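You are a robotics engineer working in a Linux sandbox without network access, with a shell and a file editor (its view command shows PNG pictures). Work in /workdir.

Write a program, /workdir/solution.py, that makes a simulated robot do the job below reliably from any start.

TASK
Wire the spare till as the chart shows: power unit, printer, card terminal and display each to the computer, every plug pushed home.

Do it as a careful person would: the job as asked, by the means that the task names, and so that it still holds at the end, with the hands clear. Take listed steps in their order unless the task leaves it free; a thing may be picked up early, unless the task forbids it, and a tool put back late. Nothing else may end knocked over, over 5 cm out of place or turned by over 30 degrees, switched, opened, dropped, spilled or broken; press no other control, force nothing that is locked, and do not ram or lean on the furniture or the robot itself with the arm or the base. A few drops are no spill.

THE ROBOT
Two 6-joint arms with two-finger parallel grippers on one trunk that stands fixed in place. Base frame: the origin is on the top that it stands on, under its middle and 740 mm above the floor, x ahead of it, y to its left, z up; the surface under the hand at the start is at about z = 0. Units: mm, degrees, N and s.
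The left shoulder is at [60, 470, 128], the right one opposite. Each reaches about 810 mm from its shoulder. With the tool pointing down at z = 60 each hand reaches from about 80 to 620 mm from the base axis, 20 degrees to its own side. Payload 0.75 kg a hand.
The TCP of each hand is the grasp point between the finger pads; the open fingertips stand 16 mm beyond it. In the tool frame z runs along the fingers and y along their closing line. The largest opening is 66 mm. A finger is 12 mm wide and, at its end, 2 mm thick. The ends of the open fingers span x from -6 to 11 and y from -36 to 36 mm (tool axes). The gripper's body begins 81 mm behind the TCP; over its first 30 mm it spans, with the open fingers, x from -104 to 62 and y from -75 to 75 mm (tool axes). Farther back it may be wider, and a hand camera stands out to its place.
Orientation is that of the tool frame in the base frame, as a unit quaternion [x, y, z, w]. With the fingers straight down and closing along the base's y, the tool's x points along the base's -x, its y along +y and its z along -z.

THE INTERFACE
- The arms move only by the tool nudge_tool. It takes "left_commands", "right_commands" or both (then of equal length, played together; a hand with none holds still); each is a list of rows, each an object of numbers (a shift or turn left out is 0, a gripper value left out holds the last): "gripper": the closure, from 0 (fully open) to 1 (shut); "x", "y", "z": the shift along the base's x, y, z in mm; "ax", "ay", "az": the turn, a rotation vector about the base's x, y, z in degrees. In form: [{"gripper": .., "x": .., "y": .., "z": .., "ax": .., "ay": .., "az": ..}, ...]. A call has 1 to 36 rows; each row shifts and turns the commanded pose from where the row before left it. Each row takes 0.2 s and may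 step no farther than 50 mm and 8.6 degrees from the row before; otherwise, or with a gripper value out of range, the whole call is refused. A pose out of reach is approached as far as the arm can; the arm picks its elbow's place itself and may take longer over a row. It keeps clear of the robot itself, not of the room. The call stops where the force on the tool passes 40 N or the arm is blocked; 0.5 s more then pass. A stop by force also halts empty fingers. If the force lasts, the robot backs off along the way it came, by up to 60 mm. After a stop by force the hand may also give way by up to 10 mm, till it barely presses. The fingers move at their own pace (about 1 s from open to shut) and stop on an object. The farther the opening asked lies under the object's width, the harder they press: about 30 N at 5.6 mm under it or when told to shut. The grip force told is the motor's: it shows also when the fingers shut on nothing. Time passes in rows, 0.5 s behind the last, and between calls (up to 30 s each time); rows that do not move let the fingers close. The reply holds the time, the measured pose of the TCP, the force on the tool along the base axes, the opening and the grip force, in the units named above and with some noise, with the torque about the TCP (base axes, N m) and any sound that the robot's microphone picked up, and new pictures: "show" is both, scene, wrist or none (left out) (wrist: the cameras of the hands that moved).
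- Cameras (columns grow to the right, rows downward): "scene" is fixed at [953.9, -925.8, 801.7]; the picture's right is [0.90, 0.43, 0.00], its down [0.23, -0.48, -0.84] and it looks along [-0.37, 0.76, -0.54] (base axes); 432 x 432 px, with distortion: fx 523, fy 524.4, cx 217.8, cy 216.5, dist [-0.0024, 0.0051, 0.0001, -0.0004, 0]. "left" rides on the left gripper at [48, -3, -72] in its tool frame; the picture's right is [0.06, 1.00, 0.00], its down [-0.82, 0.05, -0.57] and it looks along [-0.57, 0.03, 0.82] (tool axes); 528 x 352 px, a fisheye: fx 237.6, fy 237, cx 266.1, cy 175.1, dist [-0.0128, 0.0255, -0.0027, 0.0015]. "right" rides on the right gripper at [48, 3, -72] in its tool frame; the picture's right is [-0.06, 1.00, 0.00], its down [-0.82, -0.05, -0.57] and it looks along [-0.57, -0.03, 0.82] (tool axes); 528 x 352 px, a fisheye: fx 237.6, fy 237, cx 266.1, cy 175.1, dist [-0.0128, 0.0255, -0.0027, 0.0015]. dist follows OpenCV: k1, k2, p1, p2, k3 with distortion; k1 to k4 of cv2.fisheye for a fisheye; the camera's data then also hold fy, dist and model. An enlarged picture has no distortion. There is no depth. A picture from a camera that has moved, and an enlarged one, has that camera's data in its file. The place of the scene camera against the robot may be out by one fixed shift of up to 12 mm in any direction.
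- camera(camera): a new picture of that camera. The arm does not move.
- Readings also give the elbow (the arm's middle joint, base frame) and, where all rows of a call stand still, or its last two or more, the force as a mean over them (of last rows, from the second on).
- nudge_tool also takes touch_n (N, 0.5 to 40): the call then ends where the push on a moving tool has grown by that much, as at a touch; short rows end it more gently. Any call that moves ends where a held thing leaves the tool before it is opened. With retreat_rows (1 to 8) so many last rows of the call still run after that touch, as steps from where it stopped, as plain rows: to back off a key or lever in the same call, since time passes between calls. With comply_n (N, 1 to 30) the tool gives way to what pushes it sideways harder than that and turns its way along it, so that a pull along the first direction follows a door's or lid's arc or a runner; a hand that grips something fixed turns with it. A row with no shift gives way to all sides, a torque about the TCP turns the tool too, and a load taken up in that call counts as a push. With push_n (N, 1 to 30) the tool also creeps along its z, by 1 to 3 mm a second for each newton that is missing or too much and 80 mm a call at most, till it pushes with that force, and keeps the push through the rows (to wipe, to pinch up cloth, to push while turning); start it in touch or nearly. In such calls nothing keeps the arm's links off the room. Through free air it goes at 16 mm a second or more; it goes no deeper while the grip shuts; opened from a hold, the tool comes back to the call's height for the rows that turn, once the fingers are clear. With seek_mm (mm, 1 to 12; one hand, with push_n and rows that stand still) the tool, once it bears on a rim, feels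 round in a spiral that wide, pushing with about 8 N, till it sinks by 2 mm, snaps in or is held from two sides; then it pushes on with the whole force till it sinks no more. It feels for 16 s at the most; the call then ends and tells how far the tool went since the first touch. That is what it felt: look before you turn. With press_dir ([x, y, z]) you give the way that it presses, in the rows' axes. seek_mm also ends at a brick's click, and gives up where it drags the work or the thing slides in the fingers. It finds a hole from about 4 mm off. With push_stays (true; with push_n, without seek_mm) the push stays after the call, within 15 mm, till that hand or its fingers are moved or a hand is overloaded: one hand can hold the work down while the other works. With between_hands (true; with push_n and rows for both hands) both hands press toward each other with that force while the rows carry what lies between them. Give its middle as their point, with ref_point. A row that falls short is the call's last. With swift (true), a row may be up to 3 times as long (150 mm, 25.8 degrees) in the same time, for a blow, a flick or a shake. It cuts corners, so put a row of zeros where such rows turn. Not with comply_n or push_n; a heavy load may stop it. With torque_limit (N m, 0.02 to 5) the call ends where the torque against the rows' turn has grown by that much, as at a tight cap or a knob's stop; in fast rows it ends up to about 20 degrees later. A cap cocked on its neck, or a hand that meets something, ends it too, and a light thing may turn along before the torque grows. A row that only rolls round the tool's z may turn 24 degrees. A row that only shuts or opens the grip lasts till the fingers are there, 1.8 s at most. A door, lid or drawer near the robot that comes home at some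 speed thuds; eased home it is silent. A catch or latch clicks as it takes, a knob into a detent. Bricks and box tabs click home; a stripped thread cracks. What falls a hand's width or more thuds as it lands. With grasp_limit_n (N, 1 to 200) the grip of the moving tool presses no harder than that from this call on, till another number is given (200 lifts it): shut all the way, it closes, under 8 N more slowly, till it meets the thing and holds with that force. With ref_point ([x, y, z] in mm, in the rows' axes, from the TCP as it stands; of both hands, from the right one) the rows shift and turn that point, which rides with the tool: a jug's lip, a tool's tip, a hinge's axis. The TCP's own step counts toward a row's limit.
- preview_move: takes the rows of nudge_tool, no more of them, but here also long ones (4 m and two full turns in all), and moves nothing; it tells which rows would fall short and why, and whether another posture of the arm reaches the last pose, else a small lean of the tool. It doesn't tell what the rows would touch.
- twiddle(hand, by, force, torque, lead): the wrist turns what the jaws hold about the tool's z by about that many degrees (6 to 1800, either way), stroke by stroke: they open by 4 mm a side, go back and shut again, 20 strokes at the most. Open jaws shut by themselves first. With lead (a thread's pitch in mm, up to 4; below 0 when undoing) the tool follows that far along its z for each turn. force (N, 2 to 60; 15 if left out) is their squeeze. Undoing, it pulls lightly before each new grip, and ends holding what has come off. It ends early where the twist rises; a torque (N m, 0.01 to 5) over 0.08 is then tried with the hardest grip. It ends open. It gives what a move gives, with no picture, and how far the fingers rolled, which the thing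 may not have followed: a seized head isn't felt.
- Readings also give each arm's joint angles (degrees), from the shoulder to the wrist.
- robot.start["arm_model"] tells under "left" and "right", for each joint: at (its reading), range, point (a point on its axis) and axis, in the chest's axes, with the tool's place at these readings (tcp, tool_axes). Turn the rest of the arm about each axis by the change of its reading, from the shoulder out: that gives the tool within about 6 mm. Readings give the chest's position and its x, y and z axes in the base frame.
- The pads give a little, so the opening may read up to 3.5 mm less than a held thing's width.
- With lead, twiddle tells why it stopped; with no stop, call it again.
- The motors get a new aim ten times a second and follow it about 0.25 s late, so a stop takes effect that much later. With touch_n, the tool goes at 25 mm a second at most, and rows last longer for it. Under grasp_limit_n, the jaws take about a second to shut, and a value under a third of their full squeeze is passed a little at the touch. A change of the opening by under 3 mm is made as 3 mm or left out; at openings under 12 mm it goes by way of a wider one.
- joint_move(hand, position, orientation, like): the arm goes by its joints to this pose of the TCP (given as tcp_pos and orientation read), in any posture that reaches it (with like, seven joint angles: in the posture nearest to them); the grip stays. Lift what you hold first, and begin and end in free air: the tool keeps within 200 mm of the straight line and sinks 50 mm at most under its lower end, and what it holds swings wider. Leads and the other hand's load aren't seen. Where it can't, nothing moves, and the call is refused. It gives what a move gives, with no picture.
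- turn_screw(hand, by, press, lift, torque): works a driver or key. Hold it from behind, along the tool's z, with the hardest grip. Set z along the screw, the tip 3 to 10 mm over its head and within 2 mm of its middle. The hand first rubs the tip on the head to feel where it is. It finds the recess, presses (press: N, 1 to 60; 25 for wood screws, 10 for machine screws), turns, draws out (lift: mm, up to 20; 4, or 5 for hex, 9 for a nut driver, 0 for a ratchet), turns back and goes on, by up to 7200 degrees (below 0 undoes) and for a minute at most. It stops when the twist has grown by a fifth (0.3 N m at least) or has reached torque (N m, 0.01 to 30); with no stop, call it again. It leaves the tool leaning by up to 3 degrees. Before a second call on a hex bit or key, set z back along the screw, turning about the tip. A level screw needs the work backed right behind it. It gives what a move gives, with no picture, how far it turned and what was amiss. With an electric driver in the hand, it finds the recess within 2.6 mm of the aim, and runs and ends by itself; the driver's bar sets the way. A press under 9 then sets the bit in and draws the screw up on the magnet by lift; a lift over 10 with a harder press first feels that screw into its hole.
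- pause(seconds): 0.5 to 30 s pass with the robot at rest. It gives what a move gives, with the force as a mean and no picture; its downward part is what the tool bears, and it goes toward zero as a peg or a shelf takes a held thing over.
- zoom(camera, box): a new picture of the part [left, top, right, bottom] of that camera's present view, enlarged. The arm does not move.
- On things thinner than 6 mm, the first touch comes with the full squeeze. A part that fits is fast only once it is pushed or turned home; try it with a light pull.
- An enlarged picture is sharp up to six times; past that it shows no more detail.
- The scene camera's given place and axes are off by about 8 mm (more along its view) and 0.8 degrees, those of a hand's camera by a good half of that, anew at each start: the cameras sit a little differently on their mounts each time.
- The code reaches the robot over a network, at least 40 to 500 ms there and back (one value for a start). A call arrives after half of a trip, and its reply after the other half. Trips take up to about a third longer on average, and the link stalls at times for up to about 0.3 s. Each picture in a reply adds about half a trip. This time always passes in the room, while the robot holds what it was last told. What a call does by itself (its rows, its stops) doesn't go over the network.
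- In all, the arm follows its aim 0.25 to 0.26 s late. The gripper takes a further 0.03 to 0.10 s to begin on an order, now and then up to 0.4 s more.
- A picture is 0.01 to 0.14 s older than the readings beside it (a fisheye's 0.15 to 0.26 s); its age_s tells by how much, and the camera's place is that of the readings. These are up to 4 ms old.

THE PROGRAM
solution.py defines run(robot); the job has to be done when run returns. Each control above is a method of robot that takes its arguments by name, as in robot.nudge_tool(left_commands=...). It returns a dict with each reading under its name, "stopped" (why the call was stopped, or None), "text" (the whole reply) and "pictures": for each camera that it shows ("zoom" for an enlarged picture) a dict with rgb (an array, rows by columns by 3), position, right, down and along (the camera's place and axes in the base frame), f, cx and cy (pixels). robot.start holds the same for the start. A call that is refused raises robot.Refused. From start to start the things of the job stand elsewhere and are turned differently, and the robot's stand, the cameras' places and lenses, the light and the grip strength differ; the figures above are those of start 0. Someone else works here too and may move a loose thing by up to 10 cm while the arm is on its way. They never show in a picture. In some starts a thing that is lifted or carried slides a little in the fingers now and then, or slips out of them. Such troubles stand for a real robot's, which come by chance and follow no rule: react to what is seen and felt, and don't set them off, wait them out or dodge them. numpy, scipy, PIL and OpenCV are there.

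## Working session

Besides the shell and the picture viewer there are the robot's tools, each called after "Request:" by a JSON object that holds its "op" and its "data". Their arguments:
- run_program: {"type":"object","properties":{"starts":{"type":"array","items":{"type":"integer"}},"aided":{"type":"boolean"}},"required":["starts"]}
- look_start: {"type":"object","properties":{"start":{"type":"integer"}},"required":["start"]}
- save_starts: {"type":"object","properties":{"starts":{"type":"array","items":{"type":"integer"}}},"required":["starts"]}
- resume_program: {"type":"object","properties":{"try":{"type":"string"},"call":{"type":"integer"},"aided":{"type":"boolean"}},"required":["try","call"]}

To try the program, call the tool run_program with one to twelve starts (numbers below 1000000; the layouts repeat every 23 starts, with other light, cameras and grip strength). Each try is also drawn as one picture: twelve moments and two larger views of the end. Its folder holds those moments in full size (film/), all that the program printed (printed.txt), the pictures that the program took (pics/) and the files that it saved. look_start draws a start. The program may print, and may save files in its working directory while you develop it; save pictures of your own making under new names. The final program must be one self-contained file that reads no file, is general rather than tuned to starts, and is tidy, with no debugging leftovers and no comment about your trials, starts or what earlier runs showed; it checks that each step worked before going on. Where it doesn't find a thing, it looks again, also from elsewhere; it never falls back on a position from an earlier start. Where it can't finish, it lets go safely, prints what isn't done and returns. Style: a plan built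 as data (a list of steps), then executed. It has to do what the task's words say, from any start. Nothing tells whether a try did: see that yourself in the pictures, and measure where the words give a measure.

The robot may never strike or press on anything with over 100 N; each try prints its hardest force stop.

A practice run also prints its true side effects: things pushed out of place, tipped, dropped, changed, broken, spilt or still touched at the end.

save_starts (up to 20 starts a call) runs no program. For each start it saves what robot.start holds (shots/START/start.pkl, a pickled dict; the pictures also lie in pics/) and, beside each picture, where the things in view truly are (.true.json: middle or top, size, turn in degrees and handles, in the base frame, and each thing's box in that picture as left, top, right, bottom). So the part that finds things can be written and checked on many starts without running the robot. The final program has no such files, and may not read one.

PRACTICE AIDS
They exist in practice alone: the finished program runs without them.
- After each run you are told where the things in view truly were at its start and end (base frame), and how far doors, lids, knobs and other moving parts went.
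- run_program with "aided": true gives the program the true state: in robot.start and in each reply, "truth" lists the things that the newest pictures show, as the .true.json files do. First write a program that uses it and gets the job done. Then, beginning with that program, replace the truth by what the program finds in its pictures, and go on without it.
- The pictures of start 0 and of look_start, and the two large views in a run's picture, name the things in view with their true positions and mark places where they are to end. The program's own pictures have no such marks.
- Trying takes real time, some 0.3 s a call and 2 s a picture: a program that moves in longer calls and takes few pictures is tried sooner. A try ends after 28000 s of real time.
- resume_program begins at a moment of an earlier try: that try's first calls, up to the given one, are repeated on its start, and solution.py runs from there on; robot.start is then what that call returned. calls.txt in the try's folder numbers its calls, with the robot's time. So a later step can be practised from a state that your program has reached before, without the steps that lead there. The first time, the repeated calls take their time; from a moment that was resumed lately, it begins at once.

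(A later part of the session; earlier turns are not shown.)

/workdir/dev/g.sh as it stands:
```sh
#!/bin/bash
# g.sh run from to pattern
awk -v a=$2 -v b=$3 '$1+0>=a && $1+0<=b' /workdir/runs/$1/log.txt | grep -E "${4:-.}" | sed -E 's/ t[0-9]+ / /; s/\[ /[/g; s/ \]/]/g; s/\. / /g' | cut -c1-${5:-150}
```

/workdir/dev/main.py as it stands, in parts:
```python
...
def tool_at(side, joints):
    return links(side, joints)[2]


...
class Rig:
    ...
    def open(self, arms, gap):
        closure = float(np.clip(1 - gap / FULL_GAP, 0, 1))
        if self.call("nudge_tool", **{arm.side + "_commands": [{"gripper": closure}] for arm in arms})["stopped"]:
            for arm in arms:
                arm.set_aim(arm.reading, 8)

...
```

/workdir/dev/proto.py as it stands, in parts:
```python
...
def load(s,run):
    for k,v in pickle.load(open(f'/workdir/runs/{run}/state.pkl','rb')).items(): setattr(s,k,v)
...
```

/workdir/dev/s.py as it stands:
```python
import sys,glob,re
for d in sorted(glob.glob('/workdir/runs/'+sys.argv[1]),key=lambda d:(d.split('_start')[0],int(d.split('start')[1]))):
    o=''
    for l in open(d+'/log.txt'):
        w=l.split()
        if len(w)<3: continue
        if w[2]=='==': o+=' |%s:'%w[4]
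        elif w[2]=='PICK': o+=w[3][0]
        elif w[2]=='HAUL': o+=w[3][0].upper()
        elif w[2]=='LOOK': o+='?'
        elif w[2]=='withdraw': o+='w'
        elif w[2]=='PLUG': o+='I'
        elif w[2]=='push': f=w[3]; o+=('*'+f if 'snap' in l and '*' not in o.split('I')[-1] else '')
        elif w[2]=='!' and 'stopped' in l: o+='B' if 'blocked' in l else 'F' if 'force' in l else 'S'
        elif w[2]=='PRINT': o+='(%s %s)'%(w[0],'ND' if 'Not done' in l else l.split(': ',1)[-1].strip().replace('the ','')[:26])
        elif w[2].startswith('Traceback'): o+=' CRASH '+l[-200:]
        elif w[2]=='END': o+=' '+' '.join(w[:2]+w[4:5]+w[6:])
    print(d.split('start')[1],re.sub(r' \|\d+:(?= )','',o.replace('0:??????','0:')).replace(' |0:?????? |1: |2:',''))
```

Request:
{"op": "run_program", "data": {"starts": [1033,297,320,343,366,389,412,435,313,315,322,338], "aided": true}}

```text
start 1033: the program ran to its end; ended at 1369 s after 701 calls; force stops 0; side effects: none; picture: runs/078_start1033/film.png
truly, at the start (base frame, mm): red lead middle [554.0, 326.0, 3.0]; red plug middle [522.0, 198.0, 6.0], turned 156.0 degrees; red plug middle [478.0, 218.0, 6.0], turned 156.0 degrees; blue lead middle [652.0, 174.0, 2.0]; blue plug middle [631.0, 44.0, 6.0], turned 160.0 degrees; blue plug middle [586.0, 60.0, 6.0], turned 160.0 degrees; yellow lead middle [469.0, -161.0, 3.0]; yellow plug middle [503.0, -31.0, 6.0], turned -5.0 degrees; yellow plug middle [456.0, -27.0, 6.0], turned -5.0 degrees; green lead middle [618.0, -192.0, 3.0]; green plug middle [642.0, -62.0, 6.0], turned 0.0 degrees; green plug middle [594.0, -62.0, 6.0], turned 0.0 degrees; wiring chart middle [213.0, 13.0, 210.0], turned 94.0 degrees
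truly, at the end (base frame, mm): red lead middle [557.0, -144.0, 17.0]; red plug middle [441.0, -260.0, 35.0], turned 90.0 degrees; red plug middle [440.0, -28.0, 36.0], turned 90.0 degrees; blue lead middle [564.0, -64.0, 15.0]; blue plug middle [441.0, -145.0, 36.0], turned 91.0 degrees; blue plug middle [442.0, 24.0, 36.0], turned 89.0 degrees; yellow lead middle [490.0, 626.0, 4.0]; yellow plug middle [381.0, 549.0, 6.0], turned 137.0 degrees; yellow plug middle [413.0, 516.0, 6.0], turned 134.0 degrees; green lead middle [553.0, 603.0, 3.0]; green plug middle [491.0, 484.0, 6.0], turned 164.0 degrees; green plug middle [542.0, 473.0, 6.0], turned 162.0 degrees

start 297: the program ran to its end; ended at 1162 s after 675 calls; force stops 0; side effects: none; picture: runs/078_start297/film.png
truly, at the start (base frame, mm): red lead middle [554.0, 326.0, 3.0]; red plug middle [522.0, 198.0, 6.0], turned 156.0 degrees; red plug middle [478.0, 218.0, 6.0], turned 156.0 degrees; blue lead middle [652.0, 174.0, 2.0]; blue plug middle [631.0, 44.0, 6.0], turned 160.0 degrees; blue plug middle [586.0, 60.0, 6.0], turned 160.0 degrees; yellow lead middle [469.0, -161.0, 3.0]; yellow plug middle [503.0, -31.0, 6.0], turned -5.0 degrees; yellow plug middle [456.0, -27.0, 6.0], turned -5.0 degrees; green lead middle [618.0, -192.0, 3.0]; green plug middle [642.0, -62.0, 6.0], turned 0.0 degrees; green plug middle [594.0, -62.0, 6.0], turned 0.0 degrees; wiring chart middle [213.0, 13.0, 210.0], turned 94.0 degrees
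truly, at the end (base frame, mm): red lead middle [558.0, -143.0, 16.0]; red plug middle [442.0, -260.0, 35.0], turned 90.0 degrees; red plug middle [440.0, -28.0, 35.0], turned 90.0 degrees; blue lead middle [563.0, -66.0, 16.0]; blue plug middle [441.0, -145.0, 36.0], turned 91.0 degrees; blue plug middle [441.0, 24.0, 36.0], turned 90.0 degrees; yellow lead middle [459.0, 627.0, 3.0]; yellow plug middle [338.0, 561.0, 6.0], turned 132.0 degrees; yellow plug middle [393.0, 509.0, 6.0], turned 136.0 degrees; green lead middle [573.0, 589.0, 3.0]; green plug middle [486.0, 488.0, 6.0], turned 149.0 degrees; green plug middle [528.0, 466.0, 6.0], turned 148.0 degrees

start 320: the program ran to its end; ended at 2255 s after 1426 calls; force stops 4, the hardest at 51 N; side effects: none; picture: runs/078_start320/film.png
truly, at the start (base frame, mm): red lead middle [554.0, 326.0, 3.0]; red plug middle [522.0, 198.0, 6.0], turned 156.0 degrees; red plug middle [478.0, 218.0, 6.0], turned 156.0 degrees; blue lead middle [652.0, 174.0, 2.0]; blue plug middle [631.0, 43.0, 6.0], turned 160.0 degrees; blue plug middle [586.0, 60.0, 6.0], turned 160.0 degrees; yellow lead middle [469.0, -161.0, 3.0]; yellow plug middle [503.0, -31.0, 6.0], turned -5.0 degrees; yellow plug middle [456.0, -27.0, 6.0], turned -5.0 degrees; green lead middle [618.0, -192.0, 3.0]; green plug middle [642.0, -62.0, 6.0], turned 0.0 degrees; green plug middle [594.0, -62.0, 6.0], turned 0.0 degrees; wiring chart middle [213.0, 13.0, 210.0], turned 94.0 degrees
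truly, at the end (base frame, mm): red lead middle [558.0, -145.0, 15.0]; red plug middle [441.0, -260.0, 35.0], turned 91.0 degrees; red plug middle [441.0, -28.0, 35.0], turned 89.0 degrees; blue lead middle [490.0, 1.0, 15.0]; blue plug middle [578.0, -62.0, 7.0], turned 81.0 degrees; blue plug middle [441.0, 23.0, 36.0], turned -91.0 degrees; yellow lead middle [425.0, 626.0, 3.0]; yellow plug middle [315.0, 552.0, 6.0], turned 137.0 degrees; yellow plug middle [350.0, 512.0, 6.0], turned 134.0 degrees; green lead middle [547.0, 600.0, 3.0]; green plug middle [484.0, 478.0, 6.0], turned 163.0 degrees; green plug middle [537.0, 473.0, 6.0], turned 162.0 degrees

start 343: the program ran to its end; ended at 1449 s after 680 calls; force stops 0; side effects: none; picture: runs/078_start343/film.png
truly, at the start (base frame, mm): red lead middle [554.0, 326.0, 3.0]; red plug middle [522.0, 198.0, 6.0], turned 156.0 degrees; red plug middle [478.0, 218.0, 6.0], turned 156.0 degrees; blue lead middle [652.0, 174.0, 2.0]; blue plug middle [631.0, 43.0, 6.0], turned 160.0 degrees; blue plug middle [586.0, 60.0, 6.0], turned 160.0 degrees; yellow lead middle [469.0, -161.0, 3.0]; yellow plug middle [503.0, -31.0, 6.0], turned -5.0 degrees; yellow plug middle [456.0, -27.0, 6.0], turned -5.0 degrees; green lead middle [618.0, -192.0, 3.0]; green plug middle [642.0, -62.0, 6.0], turned 0.0 degrees; green plug middle [594.0, -62.0, 6.0], turned 0.0 degrees; wiring chart middle [213.0, 13.0, 210.0], turned 94.0 degrees
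truly, at the end (base frame, mm): red lead middle [557.0, -144.0, 17.0]; red plug middle [440.0, -260.0, 36.0], turned 90.0 degrees; red plug middle [440.0, -28.0, 36.0], turned 90.0 degrees; blue lead middle [564.0, -61.0, 16.0]; blue plug middle [441.0, -145.0, 36.0], turned 90.0 degrees; blue plug middle [441.0, 24.0, 36.0], turned 89.0 degrees; yellow lead middle [519.0, 630.0, 3.0]; yellow plug middle [443.0, 512.0, 6.0], turned 134.0 degrees; green lead middle [571.0, 565.0, 3.0]; green plug middle [488.0, 464.0, 6.0], turned 150.0 degrees; green plug middle [519.0, 445.0, 6.0], turned 146.0 degrees

start 366: the program ran to its end; ended at 1037 s after 736 calls; force stops 0; side effects: none; picture: runs/078_start366/film.png
truly, at the start (base frame, mm): red lead middle [554.0, 326.0, 3.0]; red plug middle [522.0, 198.0, 6.0], turned 156.0 degrees; red plug middle [478.0, 218.0, 6.0], turned 156.0 degrees; blue lead middle [652.0, 174.0, 2.0]; blue plug middle [631.0, 44.0, 6.0], turned 160.0 degrees; blue plug middle [586.0, 60.0, 6.0], turned 160.0 degrees; yellow lead middle [469.0, -161.0, 3.0]; yellow plug middle [503.0, -31.0, 6.0], turned -5.0 degrees; yellow plug middle [456.0, -27.0, 6.0], turned -5.0 degrees; green lead middle [618.0, -192.0, 3.0]; green plug middle [642.0, -62.0, 6.0], turned 0.0 degrees; green plug middle [594.0, -62.0, 6.0], turned 0.0 degrees; wiring chart middle [213.0, 13.0, 210.0], turned 94.0 degrees
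truly, at the end (base frame, mm): red lead middle [557.0, -141.0, 16.0]; red plug middle [441.0, -260.0, 35.0], turned 91.0 degrees; red plug middle [441.0, -28.0, 35.0], turned 90.0 degrees; blue lead middle [563.0, -67.0, 15.0]; blue plug middle [441.0, -145.0, 35.0], turned 90.0 degrees; blue plug middle [441.0, 24.0, 36.0], turned 90.0 degrees; yellow lead middle [474.0, 626.0, 3.0]; yellow plug middle [393.0, 523.0, 6.0], turned 152.0 degrees; yellow plug middle [426.0, 500.0, 6.0], turned 150.0 degrees; green lead middle [548.0, 600.0, 3.0]; green plug middle [497.0, 480.0, 6.0], turned 167.0 degrees; green plug middle [534.0, 467.0, 6.0], turned 166.0 degrees

start 389: the program ran to its end; ended at 1147 s after 686 calls; force stops 0; side effects: none; picture: runs/078_start389/film.png
truly, at the start (base frame, mm): red lead middle [554.0, 326.0, 3.0]; red plug middle [522.0, 198.0, 6.0], turned 156.0 degrees; red plug middle [478.0, 218.0, 6.0], turned 156.0 degrees; blue lead middle [652.0, 174.0, 2.0]; blue plug middle [631.0, 43.0, 6.0], turned 160.0 degrees; blue plug middle [586.0, 60.0, 6.0], turned 160.0 degrees; yellow lead middle [469.0, -161.0, 3.0]; yellow plug middle [503.0, -31.0, 6.0], turned -5.0 degrees; yellow plug middle [456.0, -27.0, 6.0], turned -5.0 degrees; green lead middle [618.0, -192.0, 3.0]; green plug middle [642.0, -62.0, 6.0], turned 0.0 degrees; green plug middle [594.0, -62.0, 6.0], turned 0.0 degrees; wiring chart middle [213.0, 13.0, 210.0], turned 94.0 degrees
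truly, at the end (base frame, mm): red lead middle [557.0, -145.0, 18.0]; red plug middle [440.0, -260.0, 36.0], turned 90.0 degrees; red plug middle [440.0, -28.0, 36.0], turned 89.0 degrees; blue lead middle [563.0, -69.0, 16.0]; blue plug middle [441.0, -145.0, 36.0], turned 90.0 degrees; blue plug middle [441.0, 24.0, 36.0], turned 89.0 degrees; yellow lead middle [494.0, 627.0, 3.0]; yellow plug middle [380.0, 554.0, 6.0], turned 133.0 degrees; yellow plug middle [415.0, 520.0, 6.0], turned 131.0 degrees; green lead middle [570.0, 567.0, 3.0]; green plug middle [488.0, 469.0, 6.0], turned 152.0 degrees; green plug middle [518.0, 444.0, 6.0], turned 148.0 degrees

start 412: the program ran to its end; ended at 1150 s after 725 calls; force stops 0; side effects: none; picture: runs/078_start412/film.png
truly, at the start (base frame, mm): red lead middle [554.0, 326.0, 3.0]; red plug middle [522.0, 198.0, 6.0], turned 156.0 degrees; red plug middle [478.0, 218.0, 6.0], turned 156.0 degrees; blue lead middle [652.0, 174.0, 2.0]; blue plug middle [631.0, 44.0, 6.0], turned 160.0 degrees; blue plug middle [586.0, 60.0, 6.0], turned 160.0 degrees; yellow lead middle [469.0, -161.0, 3.0]; yellow plug middle [503.0, -31.0, 6.0], turned -5.0 degrees; yellow plug middle [456.0, -27.0, 6.0], turned -5.0 degrees; green lead middle [618.0, -192.0, 3.0]; green plug middle [642.0, -62.0, 6.0], turned 0.0 degrees; green plug middle [594.0, -62.0, 6.0], turned 0.0 degrees; wiring chart middle [213.0, 13.0, 210.0], turned 94.0 degrees
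truly, at the end (base frame, mm): red lead middle [557.0, -145.0, 17.0]; red plug middle [440.0, -260.0, 36.0], turned 90.0 degrees; red plug middle [440.0, -28.0, 36.0], turned 89.0 degrees; blue lead middle [563.0, -68.0, 15.0]; blue plug middle [441.0, -145.0, 36.0], turned 90.0 degrees; blue plug middle [441.0, 24.0, 36.0], turned 89.0 degrees; yellow plug middle [413.0, 518.0, 6.0], turned 132.0 degrees; green lead middle [572.0, 584.0, 3.0]; green plug middle [480.0, 486.0, 6.0], turned 147.0 degrees; green plug middle [527.0, 462.0, 6.0], turned 146.0 degrees

start 435: the program ran to its end; ended at 1303 s after 726 calls; force stops 2, the hardest at 40 N; side effects: none; picture: runs/078_start435/film.png
truly, at the start (base frame, mm): red lead middle [554.0, 326.0, 3.0]; red plug middle [522.0, 198.0, 6.0], turned 156.0 degrees; red plug middle [478.0, 218.0, 6.0], turned 156.0 degrees; blue lead middle [652.0, 174.0, 2.0]; blue plug middle [631.0, 44.0, 6.0], turned 160.0 degrees; blue plug middle [586.0, 60.0, 6.0], turned 160.0 degrees; yellow lead middle [469.0, -161.0, 3.0]; yellow plug middle [503.0, -31.0, 6.0], turned -5.0 degrees; yellow plug middle [456.0, -27.0, 6.0], turned -5.0 degrees; green lead middle [618.0, -192.0, 3.0]; green plug middle [642.0, -62.0, 6.0], turned 0.0 degrees; green plug middle [594.0, -62.0, 6.0], turned 0.0 degrees; wiring chart middle [213.0, 13.0, 210.0], turned 94.0 degrees
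truly, at the end (base frame, mm): red lead middle [557.0, -144.0, 18.0]; red plug middle [440.0, -260.0, 35.0], turned 90.0 degrees; red plug middle [441.0, -28.0, 37.0], turned 90.0 degrees; blue lead middle [564.0, -64.0, 16.0]; blue plug middle [442.0, -144.0, 35.0], turned 91.0 degrees; blue plug middle [441.0, 24.0, 36.0], turned 91.0 degrees; yellow lead middle [604.0, 617.0, 3.0]; yellow plug middle [552.0, 490.0, 6.0], turned 166.0 degrees; yellow plug middle [592.0, 489.0, 6.0], turned 162.0 degrees; green lead middle [409.0, 563.0, 3.0]; green plug middle [485.0, 454.0, 6.0], turned -133.0 degrees; green plug middle [518.0, 490.0, 6.0], turned -136.0 degrees

start 313: the program ran to its end; ended at 1170 s after 662 calls; force stops 0; side effects: none; picture: runs/078_start313/film.png
truly, at the start (base frame, mm): red lead middle [464.0, 234.0, 3.0]; red plug middle [513.0, 122.0, 6.0], turned -153.0 degrees; red plug middle [470.0, 100.0, 6.0], turned -153.0 degrees; blue lead middle [553.0, 286.0, 3.0]; blue plug middle [606.0, 165.0, 6.0], turned -167.0 degrees; blue plug middle [559.0, 154.0, 6.0], turned -167.0 degrees; yellow lead middle [468.0, -149.0, 3.0]; yellow plug middle [533.0, -41.0, 6.0], turned -35.0 degrees; yellow plug middle [494.0, -14.0, 6.0], turned -35.0 degrees; green lead middle [593.0, -246.0, 3.0]; green plug middle [607.0, -114.0, 6.0], turned 5.0 degrees; green plug middle [559.0, -118.0, 6.0], turned 5.0 degrees; wiring chart middle [148.0, -89.0, 210.0], turned 87.0 degrees
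truly, at the end (base frame, mm): red lead middle [556.0, -203.0, 17.0]; red plug middle [440.0, -310.0, 36.0], turned 90.0 degrees; red plug middle [440.0, -78.0, 36.0], turned 90.0 degrees; blue lead middle [564.0, -109.0, 16.0]; blue plug middle [441.0, -195.0, 36.0], turned 90.0 degrees; blue plug middle [441.0, -26.0, 36.0], turned 90.0 degrees; yellow plug middle [534.0, 431.0, 6.0], turned 153.0 degrees; yellow plug middle [567.0, 404.0, 6.0], turned 156.0 degrees; green lead middle [482.0, 552.0, 3.0]; green plug middle [414.0, 435.0, 6.0], turned 167.0 degrees; green plug middle [471.0, 423.0, 6.0], turned 159.0 degrees

start 315: the program ran to its end; ended at 1410 s after 776 calls; force stops 0; side effects: none; picture: runs/078_start315/film.png
truly, at the start (base frame, mm): red lead middle [466.0, 160.0, 3.0]; red plug middle [474.0, 25.0, 6.0], turned 157.0 degrees; red plug middle [430.0, 44.0, 6.0], turned 157.0 degrees; blue lead middle [536.0, 302.0, 3.0]; blue plug middle [547.0, 171.0, 6.0], turned 174.0 degrees; blue plug middle [499.0, 176.0, 6.0], turned 174.0 degrees; yellow lead middle [436.0, -219.0, 3.0]; yellow plug middle [459.0, -87.0, 6.0], turned 0.0 degrees; yellow plug middle [411.0, -88.0, 6.0], turned 0.0 degrees; green lead middle [538.0, -179.0, 3.0]; green plug middle [562.0, -49.0, 6.0], turned 0.0 degrees; green plug middle [514.0, -49.0, 6.0], turned 0.0 degrees; wiring chart middle [139.0, 6.0, 210.0], turned 92.0 degrees
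truly, at the end (base frame, mm): red lead middle [506.0, -185.0, 17.0]; red plug middle [390.0, -310.0, 36.0], turned 90.0 degrees; red plug middle [391.0, -78.0, 35.0], turned 91.0 degrees; blue lead middle [514.0, -108.0, 16.0]; blue plug middle [391.0, -195.0, 36.0], turned 90.0 degrees; blue plug middle [391.0, -27.0, 36.0], turned 89.0 degrees; yellow lead middle [412.0, 577.0, 3.0]; yellow plug middle [303.0, 496.0, 7.0], turned 138.0 degrees; yellow plug middle [344.0, 462.0, 6.0], turned 138.0 degrees; green lead middle [523.0, 534.0, 3.0]; green plug middle [431.0, 433.0, 6.0], turned 147.0 degrees; green plug middle [486.0, 411.0, 6.0], turned 149.0 degrees

start 322: the program ran to its end; ended at 1077 s after 613 calls; force stops 0; side effects: none; picture: runs/078_start322/film.png
truly, at the start (base frame, mm): red lead middle [473.0, 280.0, 3.0]; red plug middle [504.0, 152.0, 6.0], turned -177.0 degrees; red plug middle [456.0, 149.0, 6.0], turned -177.0 degrees; blue lead middle [555.0, 243.0, 3.0]; blue plug middle [614.0, 124.0, 6.0], turned -164.0 degrees; blue plug middle [567.0, 111.0, 6.0], turned -164.0 degrees; yellow lead middle [526.0, -241.0, 3.0]; yellow plug middle [531.0, -108.0, 6.0], turned 8.0 degrees; yellow plug middle [484.0, -114.0, 6.0], turned 8.0 degrees; green lead middle [575.0, -120.0, 3.0]; green plug middle [563.0, 11.0, 6.0], turned 13.0 degrees; green plug middle [517.0, 0.0, 6.0], turned 13.0 degrees; wiring chart middle [169.0, -50.0, 210.0], turned 86.0 degrees
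truly, at the end (base frame, mm): red lead middle [557.0, -194.0, 16.0]; red plug middle [440.0, -310.0, 35.0], turned 90.0 degrees; red plug middle [440.0, -78.0, 35.0], turned 90.0 degrees; blue lead middle [564.0, -109.0, 16.0]; blue plug middle [441.0, -195.0, 36.0], turned 90.0 degrees; blue plug middle [441.0, -26.0, 36.0], turned 90.0 degrees; green plug middle [483.0, 460.0, 6.0], turned 149.0 degrees; green plug middle [530.0, 433.0, 6.0], turned 147.0 degrees

start 338: the program ran to its end; ended at 1100 s after 614 calls; force stops 0; side effects: none; picture: runs/078_start338/film.png
truly, at the start (base frame, mm): red lead middle [466.0, 160.0, 3.0]; red plug middle [474.0, 25.0, 6.0], turned 157.0 degrees; red plug middle [430.0, 44.0, 6.0], turned 157.0 degrees; blue lead middle [536.0, 302.0, 3.0]; blue plug middle [547.0, 171.0, 6.0], turned 174.0 degrees; blue plug middle [499.0, 176.0, 6.0], turned 174.0 degrees; yellow lead middle [436.0, -219.0, 3.0]; yellow plug middle [459.0, -87.0, 6.0], turned 0.0 degrees; yellow plug middle [411.0, -88.0, 6.0], turned 0.0 degrees; green lead middle [538.0, -179.0, 3.0]; green plug middle [562.0, -49.0, 6.0], turned 0.0 degrees; green plug middle [514.0, -49.0, 6.0], turned 0.0 degrees; wiring chart middle [139.0, 6.0, 210.0], turned 92.0 degrees
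truly, at the end (base frame, mm): red lead middle [505.0, -184.0, 17.0]; red plug middle [390.0, -310.0, 36.0], turned 90.0 degrees; red plug middle [390.0, -78.0, 36.0], turned 90.0 degrees; blue lead middle [514.0, -108.0, 16.0]; blue plug middle [391.0, -195.0, 36.0], turned 90.0 degrees; blue plug middle [391.0, -26.0, 36.0], turned 90.0 degrees; yellow lead middle [440.0, 577.0, 4.0]; yellow plug middle [366.0, 467.0, 6.0], turned 135.0 degrees; green lead middle [480.0, 552.0, 3.0]; green plug middle [433.0, 427.0, 6.0], turned 169.0 degrees; green plug middle [471.0, 424.0, 6.0], turned 164.0 degrees
```

```bash
cd /workdir/dev; python s.py '078*' | cut -c1-420; grep -E 'STEP|PRINT|PICK|PLUG|PUT|HAUL|survey' ../runs/078_start320/log.txt | sed -n '/STEP 10/,/STEP 12/p' | cut -c1-150 | head -70
```

```text
297  |1:?????? |6:RL |7:RL |8:LLR |9:LR |10:R |11:rI*12.00rlI*18 |12:R |13:rI*20.00rI*18 675 t1160 1525 135 filled 4
313  |1:?????? |6:RL |7:RL |8:LR |9:LR |10:R |11:rI*18rIw*16.00 |12:R |13:rI*20.00rI*18 662 t1166 1553 125 filled 4
315  |1:?????? |6:RL |7:RL |8:LR |9:LR |10:??R |11:r(416 jaws shut to 0.0 mm, which)?rI*22???r(518 jaws shut to 18.4 mm, whic)RrI*12.00 |12:RR |13:rI*16.00rI*16.00 776 t1406 1870 172 filled 4
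320  |1:?????? |6:RL |7:RL |8:LLR |9:LR |10:????R |11:r(461 jaws shut to 0.0 mm, which)?r(492 jaws shut to 0.0 mm, which)RRLrrIwFFFwrF(769 jaws shut to 10.9 mm, whic)??????R?????R????R?Rl(1006 jaws shut to 17.8 mm, whic)Rll??lI*18l????R(1278 fingers did not get cord a)(1283 ND) |12:R |13:rI*20.00rI*18 1426 t2253 2954 280 filled 3
322  |1:?????? |4:? |6:RL |7:RL |8:LR |9:LR |10:R |11:rI*18rI*16.00 |12:R |13:rI*16.00rI*18 613 t1074 1467 120 filled 4
338  |1:?????? |6:RL |7:RL |8:LR |9:LR |10:R |11:rI*18rI*20.00 |12:?R |13:rI*16.00rI*16.00 614 t1096 1488 137 filled 4
343  |1:?????? |6:RL |7:RL |8:LLR |9:LR |10:R |11:rI*18r??lI*22 |12:R |13:rI*16.00rI*18 680 t1442 1774 135 filled 4
366  |1:?????? |6:RL |7:RL |8:LLR |9:LR |10:R |11:rI*20.00rlI*18 |12:R |13:rI*20.00rI*18 736 t1036 1483 129 filled 4
389  |1:?????? |6:RL |7:RL |8:LLR |9:LR |10:?R |11:rI*12.00rlI*18 |12:?R |13:rI*16.00rI*22 686 t1145 1495 133 filled 4
412  |1:?????? |6:RL |7:RL |8:LLR |9:LR |10:R |11:rI*20.00rlI*18 |12:R |13:rI*12.00rI*22 725 t1147 1553 130 filled 4
435  |1:?????? |6:RL |7:RL |8:LLR |9:LR |10:?R |11:rIF*25.00FrlI*18 |12:???R |13:rI*12.00rI*22 726 t1299 1680 137 filled 4
1033  |1:?????? |4:? |6:RL |7:RL |8:LLR |9:LR |10:R |11:rI*16.00rlI*22 |12:R |13:?rI*22.50rI*18 701 t1364 1684 132 filled 4
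393 t703 == STEP 10 lay the blue lead before its sockets
405 t709 survey blue ([ 534. -341. 120.] [ 478. -372. 119.]) (0 539 1868 1384)
409 t720 survey blue ([ 534. -341. 120.] [ 478. -372. 119.]) (692 1509 1868 1384)
412 t728 survey blue ([ 534. -341. 120.] [ 478. -372. 119.]) (1553 2510 1868 1384)
415 t735 survey blue ([ 534. -341. 120.] [ 478. -372. 119.]) (1950 3360 1868 1384)
418 t740 survey blue ([ 534. -341. 120.] [ 478. -372. 119.]) (2932 4024 1868 1384)
418 t740 HAUL right blue 5.06 1.97 [ 595.6 -555.7] [-48. -90. 0.] to [503. -74. 135.] True
437 t788 == STEP 11 connect the printer
449 t794 survey blue ([521. -73. 147.] [ 480. -106. 149.]) (1087 1102 1867 1384)
449 t794 PICK right blue [ 480. -106. 149.] [-9. 0. -6. 0. 0.]
461 t822 PRINT Setback in trying to connect the printer: the jaws shut to 0.0 mm, which is not the plug's width
475 t834 survey blue ([522. -71. 146.] [488. -96. 142.]) (1084 1108 1883 1373)
479 t845 survey blue ([487. -97. 141.] [521. -72. 146.]) (2051 2152 1883 1373)
479 t845 PICK right blue [487. -97. 141.] [-9. 0. -6. 0. 0.]
492 t866 PRINT Setback in trying to connect the printer: the jaws shut to 0.0 mm, which is not the plug's width
506 t880 survey blue ([524. -67. 146.] [493. -91. 138.]) (1098 1103 1898 1395)
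515 t880 survey blue ([524. -67. 146.] [493. -91. 138.]) (1100 1102 1896 1396)
515 t880 HAUL right blue 1.71 1.71 [ 634.6 -219.6] [ 0. 90. -12.] to TUG False
545 t925 survey blue ([508. -30. 110.] [455. -66. 97.]) (1276 1242 1896 1394)
545 t925 HAUL right blue 5.22 1.41 [ 553.7 -255.6] [ -6.9 -90. 0. ] to [ 487. -213. 270.] False
578 t986 survey blue ([ 526. -215. 274.] [ 464. -204. 274.]) (1290 1302 1896 1395)
578 t986 HAUL left blue 3.37 0.53 [498.4 14.6] [-26.5 90. 0. ] to [504. 47. 240.] True
609 t1043 survey blue ([491. 71. 248.] [532. 38. 248.]) (1287 1369 1895 1392)
609 t1043 PICK right blue [532. 38. 248.] [-2. 0. 37. 0. 0.]
624 t1070 PUT right [ 520.5 -154.6 15.7 179.6 -37.4 107.8]
642 t1087 survey blue ([ 515. -140. 251.] [448. 50. 196.]) (1278 1324 1900 1393)
642 t1087 PICK right blue [ 515. -140. 251.] [-9. 0. -4. 0. 0.]
656 t1111 PLUG right (blue printer)
734 t1199 PUT right [ 519.4 -147.7 20.8 -179.7 38.8 -48.6]
752 t1219 survey blue ([445. 57. 118.] [ 506. -140. 182.]) (1183 1169 1883 1386)
752 t1219 PICK right blue [ 506. -140. 182.] [-9. 0. -6. 0. 0.]
769 t1251 PRINT Setback in trying to connect the printer: the jaws shut to 10.9 mm, which is not the plug's width
785 t1267 survey blue ([444. 57. 118.] [ 504. -141. 187.]) (1182 1165 1886 1390)
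794 t1267 survey blue ([444. 57. 118.] [ 504. -141. 186.]) (1181 1164 1888 1394)
798 t1282 survey blue ([444. 57. 118.] [ 504. -141. 186.]) (1181 1164 1888 1946)
804 t1298 survey blue ([444. 57. 118.] [ 504. -141. 186.]) (1705 2041 1888 1946)
807 t1302 survey blue ([444. 57. 118.] [ 504. -141. 186.]) (2535 2741 1888 1946)
813 t1320 survey blue ([444. 57. 118.] [ 504. -141. 186.]) (2535 3059 1888 1946)
818 t1334 survey blue ([444. 57. 118.] [ 504. -141. 186.]) (2909 3281 1888 1946)
821 t1338 survey blue ([444. 57. 118.] [ 504. -141. 186.]) (3875 4144 1888 1946)
821 t1338 HAUL right blue 0.38 0.38 [ 544. -185.7] [ 0. -90. 0.] to TUG False
853 t1380 survey blue ([465. -7. 96.]) (1252 1146 1889 1392)
856 t1392 survey blue ([465. -7. 96.]) (1252 1146 1889 2056)
862 t1407 survey blue ([465. -7. 96.]) (1584 1710 1889 2056)
865 t1411 survey blue ([465. -7. 96.] [ 490. -151. 151.]) (2150 2515 1889 2056)
870 t1425 survey blue ([465. -7. 96.] [ 490. -151. 151.]) (2324 2737 1889 2056)
875 t1442 survey blue ([465. -7. 96.] [ 490. -151. 151.]) (2575 2977 1889 2056)
875 t1442 HAUL right blue 0.07 0.07 [ 553.9 -236.2] [ 0. 90. 0.] to TUG False
906 t1478 survey blue ([465. -7. 96.]) (1228 1165 1884 1395)
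909 t1486 survey blue ([465. -7. 96.]) (1228 1165 1884 1954)
915 t1502 survey blue ([465. -7. 96.]) (1422 1435 1884 1954)
918 t1506 survey blue ([465. -7. 96.] [ 489. -132. 134.]) (2440 2307 1884 1954)
923 t1520 survey blue ([465. -7. 96.] [ 489. -132. 134.]) (2475 2438 1884 1954)
923 t1520 HAUL right blue 1.47 0.17 [ 540.8 -231. ] [ -8.9 -90. 0. ] to [ 518. -253. 90.] True
956 t1573 survey blue ([ 478. -183. 90.] [ 540. -379. 113.]) (1302 824 1884 1393)
960 t1584 survey blue ([ 478. -183. 90.] [ 540. -379. 113.]) (1410 1741 1884 1393)
960 t1584 HAUL right blue 4.20 0.25 [ 431.6 -420.3] [-28.5 90. 0. ] to [504. 27. 120.] True
993 t1643 survey blue ([481. 26. 124.] [551. -26. 151.]) (1237 1182 1889 1393)
993 t1643 PICK left blue [551. -26. 151.] [ -2. 180. -37. 0. 0.]
1006 t1667 PRINT Setback in trying to connect the printer: the jaws shut to 17.8 mm, which is not the plug's width
1021 t1680 survey blue ([481. 25. 120.] [546. -28. 160.]) (1244 1190 1875 1367)
1030 t1680 survey blue ([481. 25. 119.] [546. -28. 160.]) (1243 1190 1874 1366)
1030 t1680 HAUL right blue 4.28 0.34 [ 617.8 -169.5] [ 24.6 -90. -12. ] to [504. 27. 135.] True
1061 t1738 survey blue ([506. 30. 122.] [556. 7. 140.]) (1295 1110 1873 1368)
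1061 t1738 PICK left blue [556. 7. 140.] [-2. 0. 37. 5. -9.]
1074 t1762 PUT left [ 486.6 103. 15.4 -178.9 -40.5 -96.6]
1092 t1779 survey blue ([503. 80. 54.] [484. 94. 84.]) (1234 1262 1881 1369)
1092 t1779 PICK left blue [484. 94. 84.] [-2. 0. 25. 0. -9.]
1112 t1810 PUT left [ 517.9 23.4 17.3 -179. -25.6 -84.5]
1130 t1828 survey blue ([507. 94. 79.]) (1252 1149 1880 1378)
```

```bash
cd /workdir/dev; ./g.sh 078_start320 449 495 '.' 200 | head -30; ./g.sh 078_start320 642 735 '.' 170 | head -60; cat d.py | head -50
```

```text
449 survey blue ([521 -73 147.] [480 -106 149.]) (1087 1102 1867 1384)
449 CK step
449 PICK right blue [480 -106 149.] [-9 0 -6 0 0.]
455 plugfit ([480 -105.2 4.6 -0.4 -1.7 147.9] 0.92 0.92)
457 plugfit ([479.5 -105.2 4.4 -0.5 -1.6 147.9] 0.91 0.91)
461 PRINT Setback in trying to connect the printer: the jaws shut to 0.0 mm, which is not the plug's width
466 cal 46 [-3.9 -2.5 6 -0.9 0.7 0.2 -0.4 0 0.1 -0.2 -0.6 1.2 -0.9 -0.1 0.3 1.1 1.4 0.9] [423.3 47 -0.3] [-310.2 -195.1 179.3 299.4]
475 survey blue ([522 -71 146.] [488 -96 142.]) (1084 1108 1883 1373)
475 LOOK [690 -216 2.]
479 survey blue ([487 -97 141.] [521 -72 146.]) (2051 2152 1883 1373)
479 CK step
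479 PICK right blue [487 -97 141.] [-9 0 -6 0 0.]
484 plugfit ([487.6 -95.6 4.7 -0.7 -1.6 141.7] 0.96 0.96)
486 plugfit ([487.6 -95.7 4.8 -0.5 -1.4 141.6] 0.98 0.98)
492 PRINT Setback in trying to connect the printer: the jaws shut to 0.0 mm, which is not the plug's width
642 survey blue ([515 -140 251.] [448 50 196.]) (1278 1324 1900 1393)
642 CK step
642 PICK right blue [515 -140 251.] [-9 0 -4 0 0.]
647 plugfit ([515.3 -140.2 5.8 0 2.4 -113.7] 0.93 0.93)
649 plugfit ([515.1 -140.4 5.9 -0.1 2.6 -113.5] 0.95 0.95)
656 plugfit ([518.6 -128.1 51.2 0.3 3.4 -113.9] 0.95 0.67)
656 hold [-8.7 0.1 -0.8 -7.3 0.1 -0.1] gap 15.00 ([518 -125 51 -114 86.] [450 51 6 -168 90.])
656 PLUG right (blue printer)
656 CK plug_in
662 plugfit ([470.4 -148.6 34.9 -0.2 -8.1 179.8] 0.81 0.57)
662 hold [-8.5 0.1 1.1 -1.5 0.1 -0.2] gap 15.00 ([475 -146 36 -180 96.] [452 62 8 -48 90.])
663 socketfit ([423.9 -146.9 36.6 -0.2 -0.1 179.8] 0.85)
665 plugfit ([464.3 -147.1 32.6 0 -8.3 179.3] 0.83 0.58)
665 hold [-8.5 0.1 1 -1.6 -0 -0.2] gap 15.00 ([469 -145 34 179 97.] [452 62 8 -52 90.])
666 socketfit ([423.6 -147 36.6 -0.3 -0 179.9] 0.82)
668 plugfit ([457.7 -146.2 36.6 -0.8 -2.4 179.9] 0.90 0.62)
668 hold [-8.5 0.1 0.9 -1.8 0.3 -0.2] gap 15.00 ([462 -145 37 -180 91.] [452 62 8 -55 90.])
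669 socketfit ([423.7 -146.8 37.1 -0.3 0 179.9] 0.72)
670 near [-6.6 0.7 -0.1]
671 near [-3.1 -0 -0.1]
672 enter 0 [2.4 -1.7 0.3]
673 enter 3 [2.5 -1.8 0.3]
674 enter 6 [2.5 -1.9 0.3]
675 enter 9 [2.5 -2.1 0.2]
676 push 8.00 [2.5 -2.1 0.2 -0.2 -2.3 -0.7] [8.5 -1.5 -0.9]
677 push 12.00 [2.5 -2.2 0.2 -0.2 -2.3 -0.7] [15.6 3.9 -5.5]
678 push 16.00 [2.4 -2.4 0.2 -0.2 -2.3 -0.7] [17.7 0.1 -2.6]
679 push 20.00 [2.8 -2.4 0.8 -0.3 -4.6 -1.3] [11.9 -7.4 -1.9]
680 push 22.50 [2.9 -2.1 2 -0.6 -4.1 -1.5] [28.2 4.4 3.3]
681 push 25.00 [3.1 -2.2 2.5 -0.6 -4.1 -1.9] [27.8 3.4 2.3]
682 push 27.50 [4.8 -3 6.2 -0.5 -6.9 -0.7] [13.2 -11 -7.7]
683 push 27.50 [5.7 -3.3 7.3 -0.3 -9.8 -0.9] [19.4 -6.9 -2.3]
684 push 30.00 [10.7 -3 15.1 -0.5 -8.7 0.] [25.8 3.5 -3.9]
687 withdraw True [-2.4 8.6 -3.4]
690 plugfit ([470.5 -147.1 28.4 0.1 30.3 179.8] 0.87 0.50)
690 hold [-2.7 0 2.2 -34.9 0.3 -0.2] gap 15.00 ([475 -145 30 -180 60.] [452 62 8 130 90.])
692 plugfit ([470.9 -146.9 37.2 -0.3 11.2 179.9] 0.88 0.53)
692 hold [-2.9 0 2.3 -34.8 0.2 -0.2] gap 15.00 ([474 -146 38 -180 78.] [452 62 8 137 90.])
693 socketfit ([424.8 -146 36.4 -0.3 -0.2 179.9] 0.85)
695 plugfit ([465.6 -146.5 40.8 -0.2 9.6 179.7] 0.85 0.49)
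695 hold [-2.5 0.1 2.1 -35.1 0.2 -0.1] gap 15.00 ([468 -145 41 -180 80.] [452 62 8 141 90.])
696 socketfit ([425.5 -145.6 36.8 -0.3 -0.2 179.9] 0.79)
698 plugfit ([459.1 -147.2 38.6 -0.1 8.1 -179.9] 0.96 0.56)
698 hold [-2.9 0.1 2.3 -34.9 0.2 -0.] gap 15.00 ([463 -146 39 -180 82.] [452 62 8 144 90.])
699 socketfit ([424.2 -146.2 36.6 -0.3 -0.2 179.9] 0.82)
700 near [-6.5 -1.2 -0.7]
701 near [-3.2 1.7 1.2]
702 near [-1 0.3 -0.9]
703 near [-9 0.8 -2.6]
704 near [-6.5 0.4 -1.]
705 near [-3.6 0.1 0.3]
706 enter 0 [2.8 -1.8 0.4]
707 enter 3 [3.3 -1.1 0.6]
708 push 8.00 [5.7 -0.3 -0 -0.1 5.9 -0.1] [3.5 -4.7 -6.]
709 push 8.00 [6 -0.2 0 -0.1 5.8 -0.2] [-3.6 -6.8 2.3]
710 push 12.00 [6 -0.3 0 -0.3 5.7 -0.5] [6.5 -3.5 2.1]
711 push 16.00 [8.1 0.4 -0.6 -0.3 5.3 -0.5] [-2.6 -8.9 6.6]
712 push 16.00 [8 0.3 -0.5 -0.3 5.2 -0.5] [13.6 1.4 -4.3]
713 ! stopped in row 2 (right hand): the force on the tool passed its limit at 40 N (the readings are from after the stop); the commanded pose is now the measured one
714 push 20.00 [8.8 0.7 -0.3 -0.3 5.2 -0.7] [-19.1 -9.9 3.9]
import sys,glob,pickle,zlib,cv2,numpy as np
import main as M
from main import *
from u import grid
np.set_printoptions(precision=2,suppress=True,linewidth=200)
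M.DBG=print
def data(run):
    d=sorted(glob.glob(f'/workdir/runs/{run}/'))[-1]; L=lambda f:pickle.load(open(d+f+'.pkl','rb'))
    return dict(ck=L('ck'),lag=L('lag'),views=dict(sorted(x for i in range(4) for x in L(f'views{i}').items())))
def view(d):
    v=View(dict(rgb=cv2.imdecode(np.frombuffer(d['jpg'],np.uint8),1)[...,::-1],f=d['focal'],cx=d['centre'][0]+.5,cy=d['centre'][1]+.5),1,d['pose']); v.hidden=cv2.imdecode(d['hidden'],0); return v
def state(D,n): return pickle.loads(zlib.decompress(D['ck'][max(k for k in D['ck'] if k<=n)]))[0]
def rgb(v,g=.8): return np.ascontiguousarray((255*(np.clip(v.img,0,255)/255)**g).astype(np.uint8))
def dots(im,uv,col=(255,0,255)):
    for p in uv: cv2.circle(im,tuple(np.clip(p,-1e4,1e4).round().astype(int)),1,col,-1)
def top(v,row,y=560,k=1.6):
    yy,xx=np.meshgrid(np.arange(-y,y,k),np.arange(-90,290,k))
    return np.ascontiguousarray(sample(v.img,v.project(apply(row,np.stack([xx,yy,0*xx+3],-1))),0).clip(0,255).astype(np.uint8))
def pic(D,n):
    d=D['views'][n]; v=view(d); im=rgb(v)
    for kind,a,r in d.get('fits',[]):
        if kind=='plug': dots(im,v.project(apply(r[0],plug_outline(a[0],(inverse(r[0])@v.pose)[:3,3],3)[0])))
        else: dots(im,v.project(apply(r[0],np.r_[rim_outline(a[0])[0],LABEL_OUTLINE[0]])),(0,255,255))
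    if d['name']=='scene': im=cv2.resize(im,(528,528),interpolation=cv2.INTER_AREA)
    cv2.putText(im,str(n),(5,30),0,1,(255,0,255),2); return im
if __name__=='__main__':
    # d.py RUN cols scale calls... | d.py RUN cols scale scene [from to]
    ims=[]
    for run in sorted(glob.glob('/workdir/runs/'+sys.argv[1])):
      D=data(run.split('/')[-1]); a=sys.argv[4:]
      if a[0] in ('scene','last'):
        row=state(D,1e9).bench.row; lo,hi=map(int,a[1:]) if a[1:] else (0,1e9)
        N=[n for n,d in D['views'].items() if d['name']=='scene' and lo<=n<=hi]
        for n in N[-1:] if a[0]=='last' else N:
                im=top(view(D['views'][n]),row); cv2.putText(im,run.split('start')[1]+':'+str(n),(5,30),0,1,(255,0,255),2)
                if (im.max(2)>0).mean()>.5: ims.append(im)
      else:
        for x in a:
            lo,hi=map(int,(x.split('-')*2)[:2]); ims+=[pic(D,n) for n in D['views'] if lo<=n<=hi and (lo==hi or D['views'][n]['name']!='scene')]
    grid(ims,int(sys.argv[2]),'/workdir/v/a.png',float(sys.argv[3]))
```

```bash
cd /workdir/dev; python d.py 078_start320 4 0.8 455-457 484-486 668 669 698 699; sed -n '455,463p' ../runs/078_start320/calls.txt | cut -c1-300; python - <<'E'
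import pickle,numpy as np,main as M
np.set_printoptions(precision=1,suppress=True,linewidth=200)
W=pickle.load(open('/workdir/runs/078_start320/wr.pkl','rb'))
for n,c,st,a in W:
    if 453<=n<=462 or 484<=n<=493:
        r=a['right']; 
        print(n,c,st,r[0] if r[0].shape!=(4,4) else r[0][:3,3], M.tool_at('right',r[0])[:3,3] if r[0].shape==(6,) else '', r[1] if r[1].shape!=(4,4) else r[1][:3,3], r[2])
E
grep -n 'def settle' -A42 main.py
```

```text
455 815.1 s zoom
456 816.8 s nudge_tool
457 816.9 s zoom
458 818.5 s nudge_tool
459 819.5 s nudge_tool
460 820.6 s nudge_tool
461 821.8 s nudge_tool
462 822.8 s nudge_tool
463 824.7 s nudge_tool
453 nudge_tool None [  39.    49.2   44.6    4.6   86.8 -112.2] [ 487.5 -102.9   59.8] [  39.1   48.8   44.8    4.5   86.4 -112.2] [ 1.4  1.2  2.7 -0.1  0.1  0. ]
454 nudge_tool None [  39.    49.3   44.6    4.6   86.8 -112.2] [ 487.5 -102.9   59.5] [  39.1   48.8   44.8    4.5   86.4 -112.3] [ 1.7  1.4  1.6 -0.1  0.1  0. ]
456 nudge_tool None [  39.    50.6   47.6    4.6   82.5 -111.5] [ 488.  -102.3   30.7] [  39.2   49.7   48.4    4.6   81.6 -111.2] [ 1.   1.6  2.7 -0.1  0.1  0. ]
458 nudge_tool None [  39.1   50.    49.4    4.7   80.2 -111.4] [ 488.9 -101.    27.4] [  39.3   50.3   50.1    4.6   79.3 -111.4] [ 1.  -1.7 16.4 -0.1 -0.  -0. ]
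459 nudge_tool None [  39.2   48.9   51.5    4.4   78.1 -111.3] [ 488.7 -100.9   27.3] [  39.3   49.5   51.8    4.7   77.8 -111.6] [ 0.7 -0.5 17.6  0.   0.1  0. ]
460 nudge_tool None [  39.    47.8   53.6    4.9   76.  -111.6] [ 488.7 -101.    26.9] [  39.    49.1   53.9    4.7   75.8 -111.6] [-0.1 -0.9 22.9 -0.1 -0.1 -0. ]
461 nudge_tool None [  38.8   47.8   53.8    4.8   75.5 -111.5] [ 491.8 -102.7   26.7] [  38.9   49.    54.1    4.8   75.7 -111.7] [ 2.7  1.1 21.7 -0.2  0.2 -0. ]
462 nudge_tool None [  38.7   47.6   54.2    4.6   75.3 -111.6] [ 491.6 -104.    26.4] [  38.9   49.    54.1    4.8   75.7 -111.7] [ 1.5  0.1 23.3 -0.1  0.1  0. ]
485 nudge_tool None [  39.3   53.    42.4    4.7   84.3 -104.5] [494.6 -92.7  33.9] [  39.5   51.7   42.     4.9   84.1 -104.6] [ 8.2  6.6  0.7 -0.1  0.1  0.1]
487 nudge_tool None [  39.3   52.7   44.2    4.8   82.1 -104.8] [495.1 -91.9  27.4] [  39.5   52.4   43.7    4.9   81.8 -104.9] [ 5.8  4.6  9.5 -0.1  0.  -0. ]
488 nudge_tool None [  39.3   52.1   45.5    4.8   80.6 -105. ] [495.9 -91.3  27. ] [  39.4   51.7   45.8    4.8   80.1 -104.9] [ 3.6  2.4 13.1 -0.1 -0.  -0. ]
489 nudge_tool None [  39.3   51.4   46.9    4.9   79.2 -104.9] [496.  -91.1  26.8] [  39.4   51.5   47.1    5.    78.9 -105. ] [ 2.8  2.6 15.1 -0.1 -0.  -0. ]
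490 nudge_tool None [  39.3   50.7   48.2    4.9   77.9 -105. ] [496.1 -91.   26.6] [  39.3   51.    48.5    5.    77.6 -105.1] [ 2.9  2.8 15.9 -0.1 -0.  -0. ]
491 nudge_tool None [  39.3   50.    49.6    4.9   76.6 -105.4] [495.9 -91.3  26.6] [  39.3   50.3   48.9    5.1   77.3 -105.1] [ 6.9  4.7 12.  -0.1 -0.1 -0. ]
492 nudge_tool None [  39.4   49.6   50.2    4.9   76.3 -105.4] [495.  -91.5  27.6] [  39.3   50.3   49.3    5.1   76.7 -105.3] [ 3.6  2.2 10.8 -0.1  0.1  0. ]
493 nudge_tool None [  39.4   49.5   50.2    4.9   76.3 -105.4] [495.  -91.5  28.1] [  39.3   50.3   49.3    5.1   76.7 -105.3] [ 0.  -0.2  0.2 -0.  -0.   0. ]
837:    def settle(self, arm, tool, point, tolerance):
838-        """Brings a frame on the tool within a tolerance, sparing the sticky shoulder, unless the hand is held back."""
839-        self.glide(arm, tool, 5)
840-        goal = tool @ point
841-        weigh = np.kron(np.eye(2), goal[:3, :3].T) / np.array(tolerance)[:, None]
842-        for _ in range(4):
843-            miss = weigh @ step_between(arm.pose @ point, goal)
844-            if np.abs(miss).max() < 1 or length(arm.force) > 22:
845-                return
846-            J = weigh @ jacobian(arm.side, arm.joints, point)
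847-            for reluctance in (1e6, 1.0):
848-                step = np.linalg.solve(J.T @ J + np.diag([0.1, reluctance, 0.1, 0.1, 0.1, 0.1]), J.T @ miss)
849-                if np.abs(miss - J @ step).max() < 0.8:
850-                    break
851-            self.follow({arm: [arm.joints + step]})
852-
853-    def press(self, arm, tool, point, force, rows=2):
854-        """Aims at a pose, and so far beyond that the soft joints exert a force at a frame on the tool.
855-
856-        The arm counts as blocked when its waist lags too far, so the other joints take over from there.
857-        """
858-        joints = joints_for(arm.side, tool)
859-        levers = np.degrees(jacobian(arm.side, joints, point)[:3].T) / 1000
860-        torque = levers[0] @ force + STIFFNESS[0] * np.radians(joints[0] - arm.joints[0])
861-        excess = torque - np.clip(torque, -WAIST_TORQUE, WAIST_TORQUE)
862-        if excess:
863-            sideways = (tool @ point)[:3, Y]
864-            force = force - sideways * np.clip(excess / (levers[0] @ sideways), -12, 12)
865-        aim = arm.aims_for(joints[None])[0][0] + np.degrees(levers @ force / STIFFNESS)
866-        stopped = self.play({arm: np.linspace(arm.aim, aim, rows + 1)[1:]}, 0)
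867-        if stopped:
868-            self.fix_aim(arm)
869-        return stopped
870-
871-    def sink(self, arm, bottom, floor):
872-        """Lets a tool that is on its way down go on to a height, or until it rests lightly on the floor.
873-
874-        Sticky joints hold a stretched arm back even in the air, so only a greater lag tells of a touch.
875-        """
876-        give = np.interp(stretch(arm.side, arm.pose), (300, 600), (4, 12))
877-        down = joints_for(arm.side, shift(z=-1) @ arm.pose) - joints_for(arm.side, arm.pose)
878-        aimed = height = arm.pose[2, 3]
879-        drag = arm.force[2]
```

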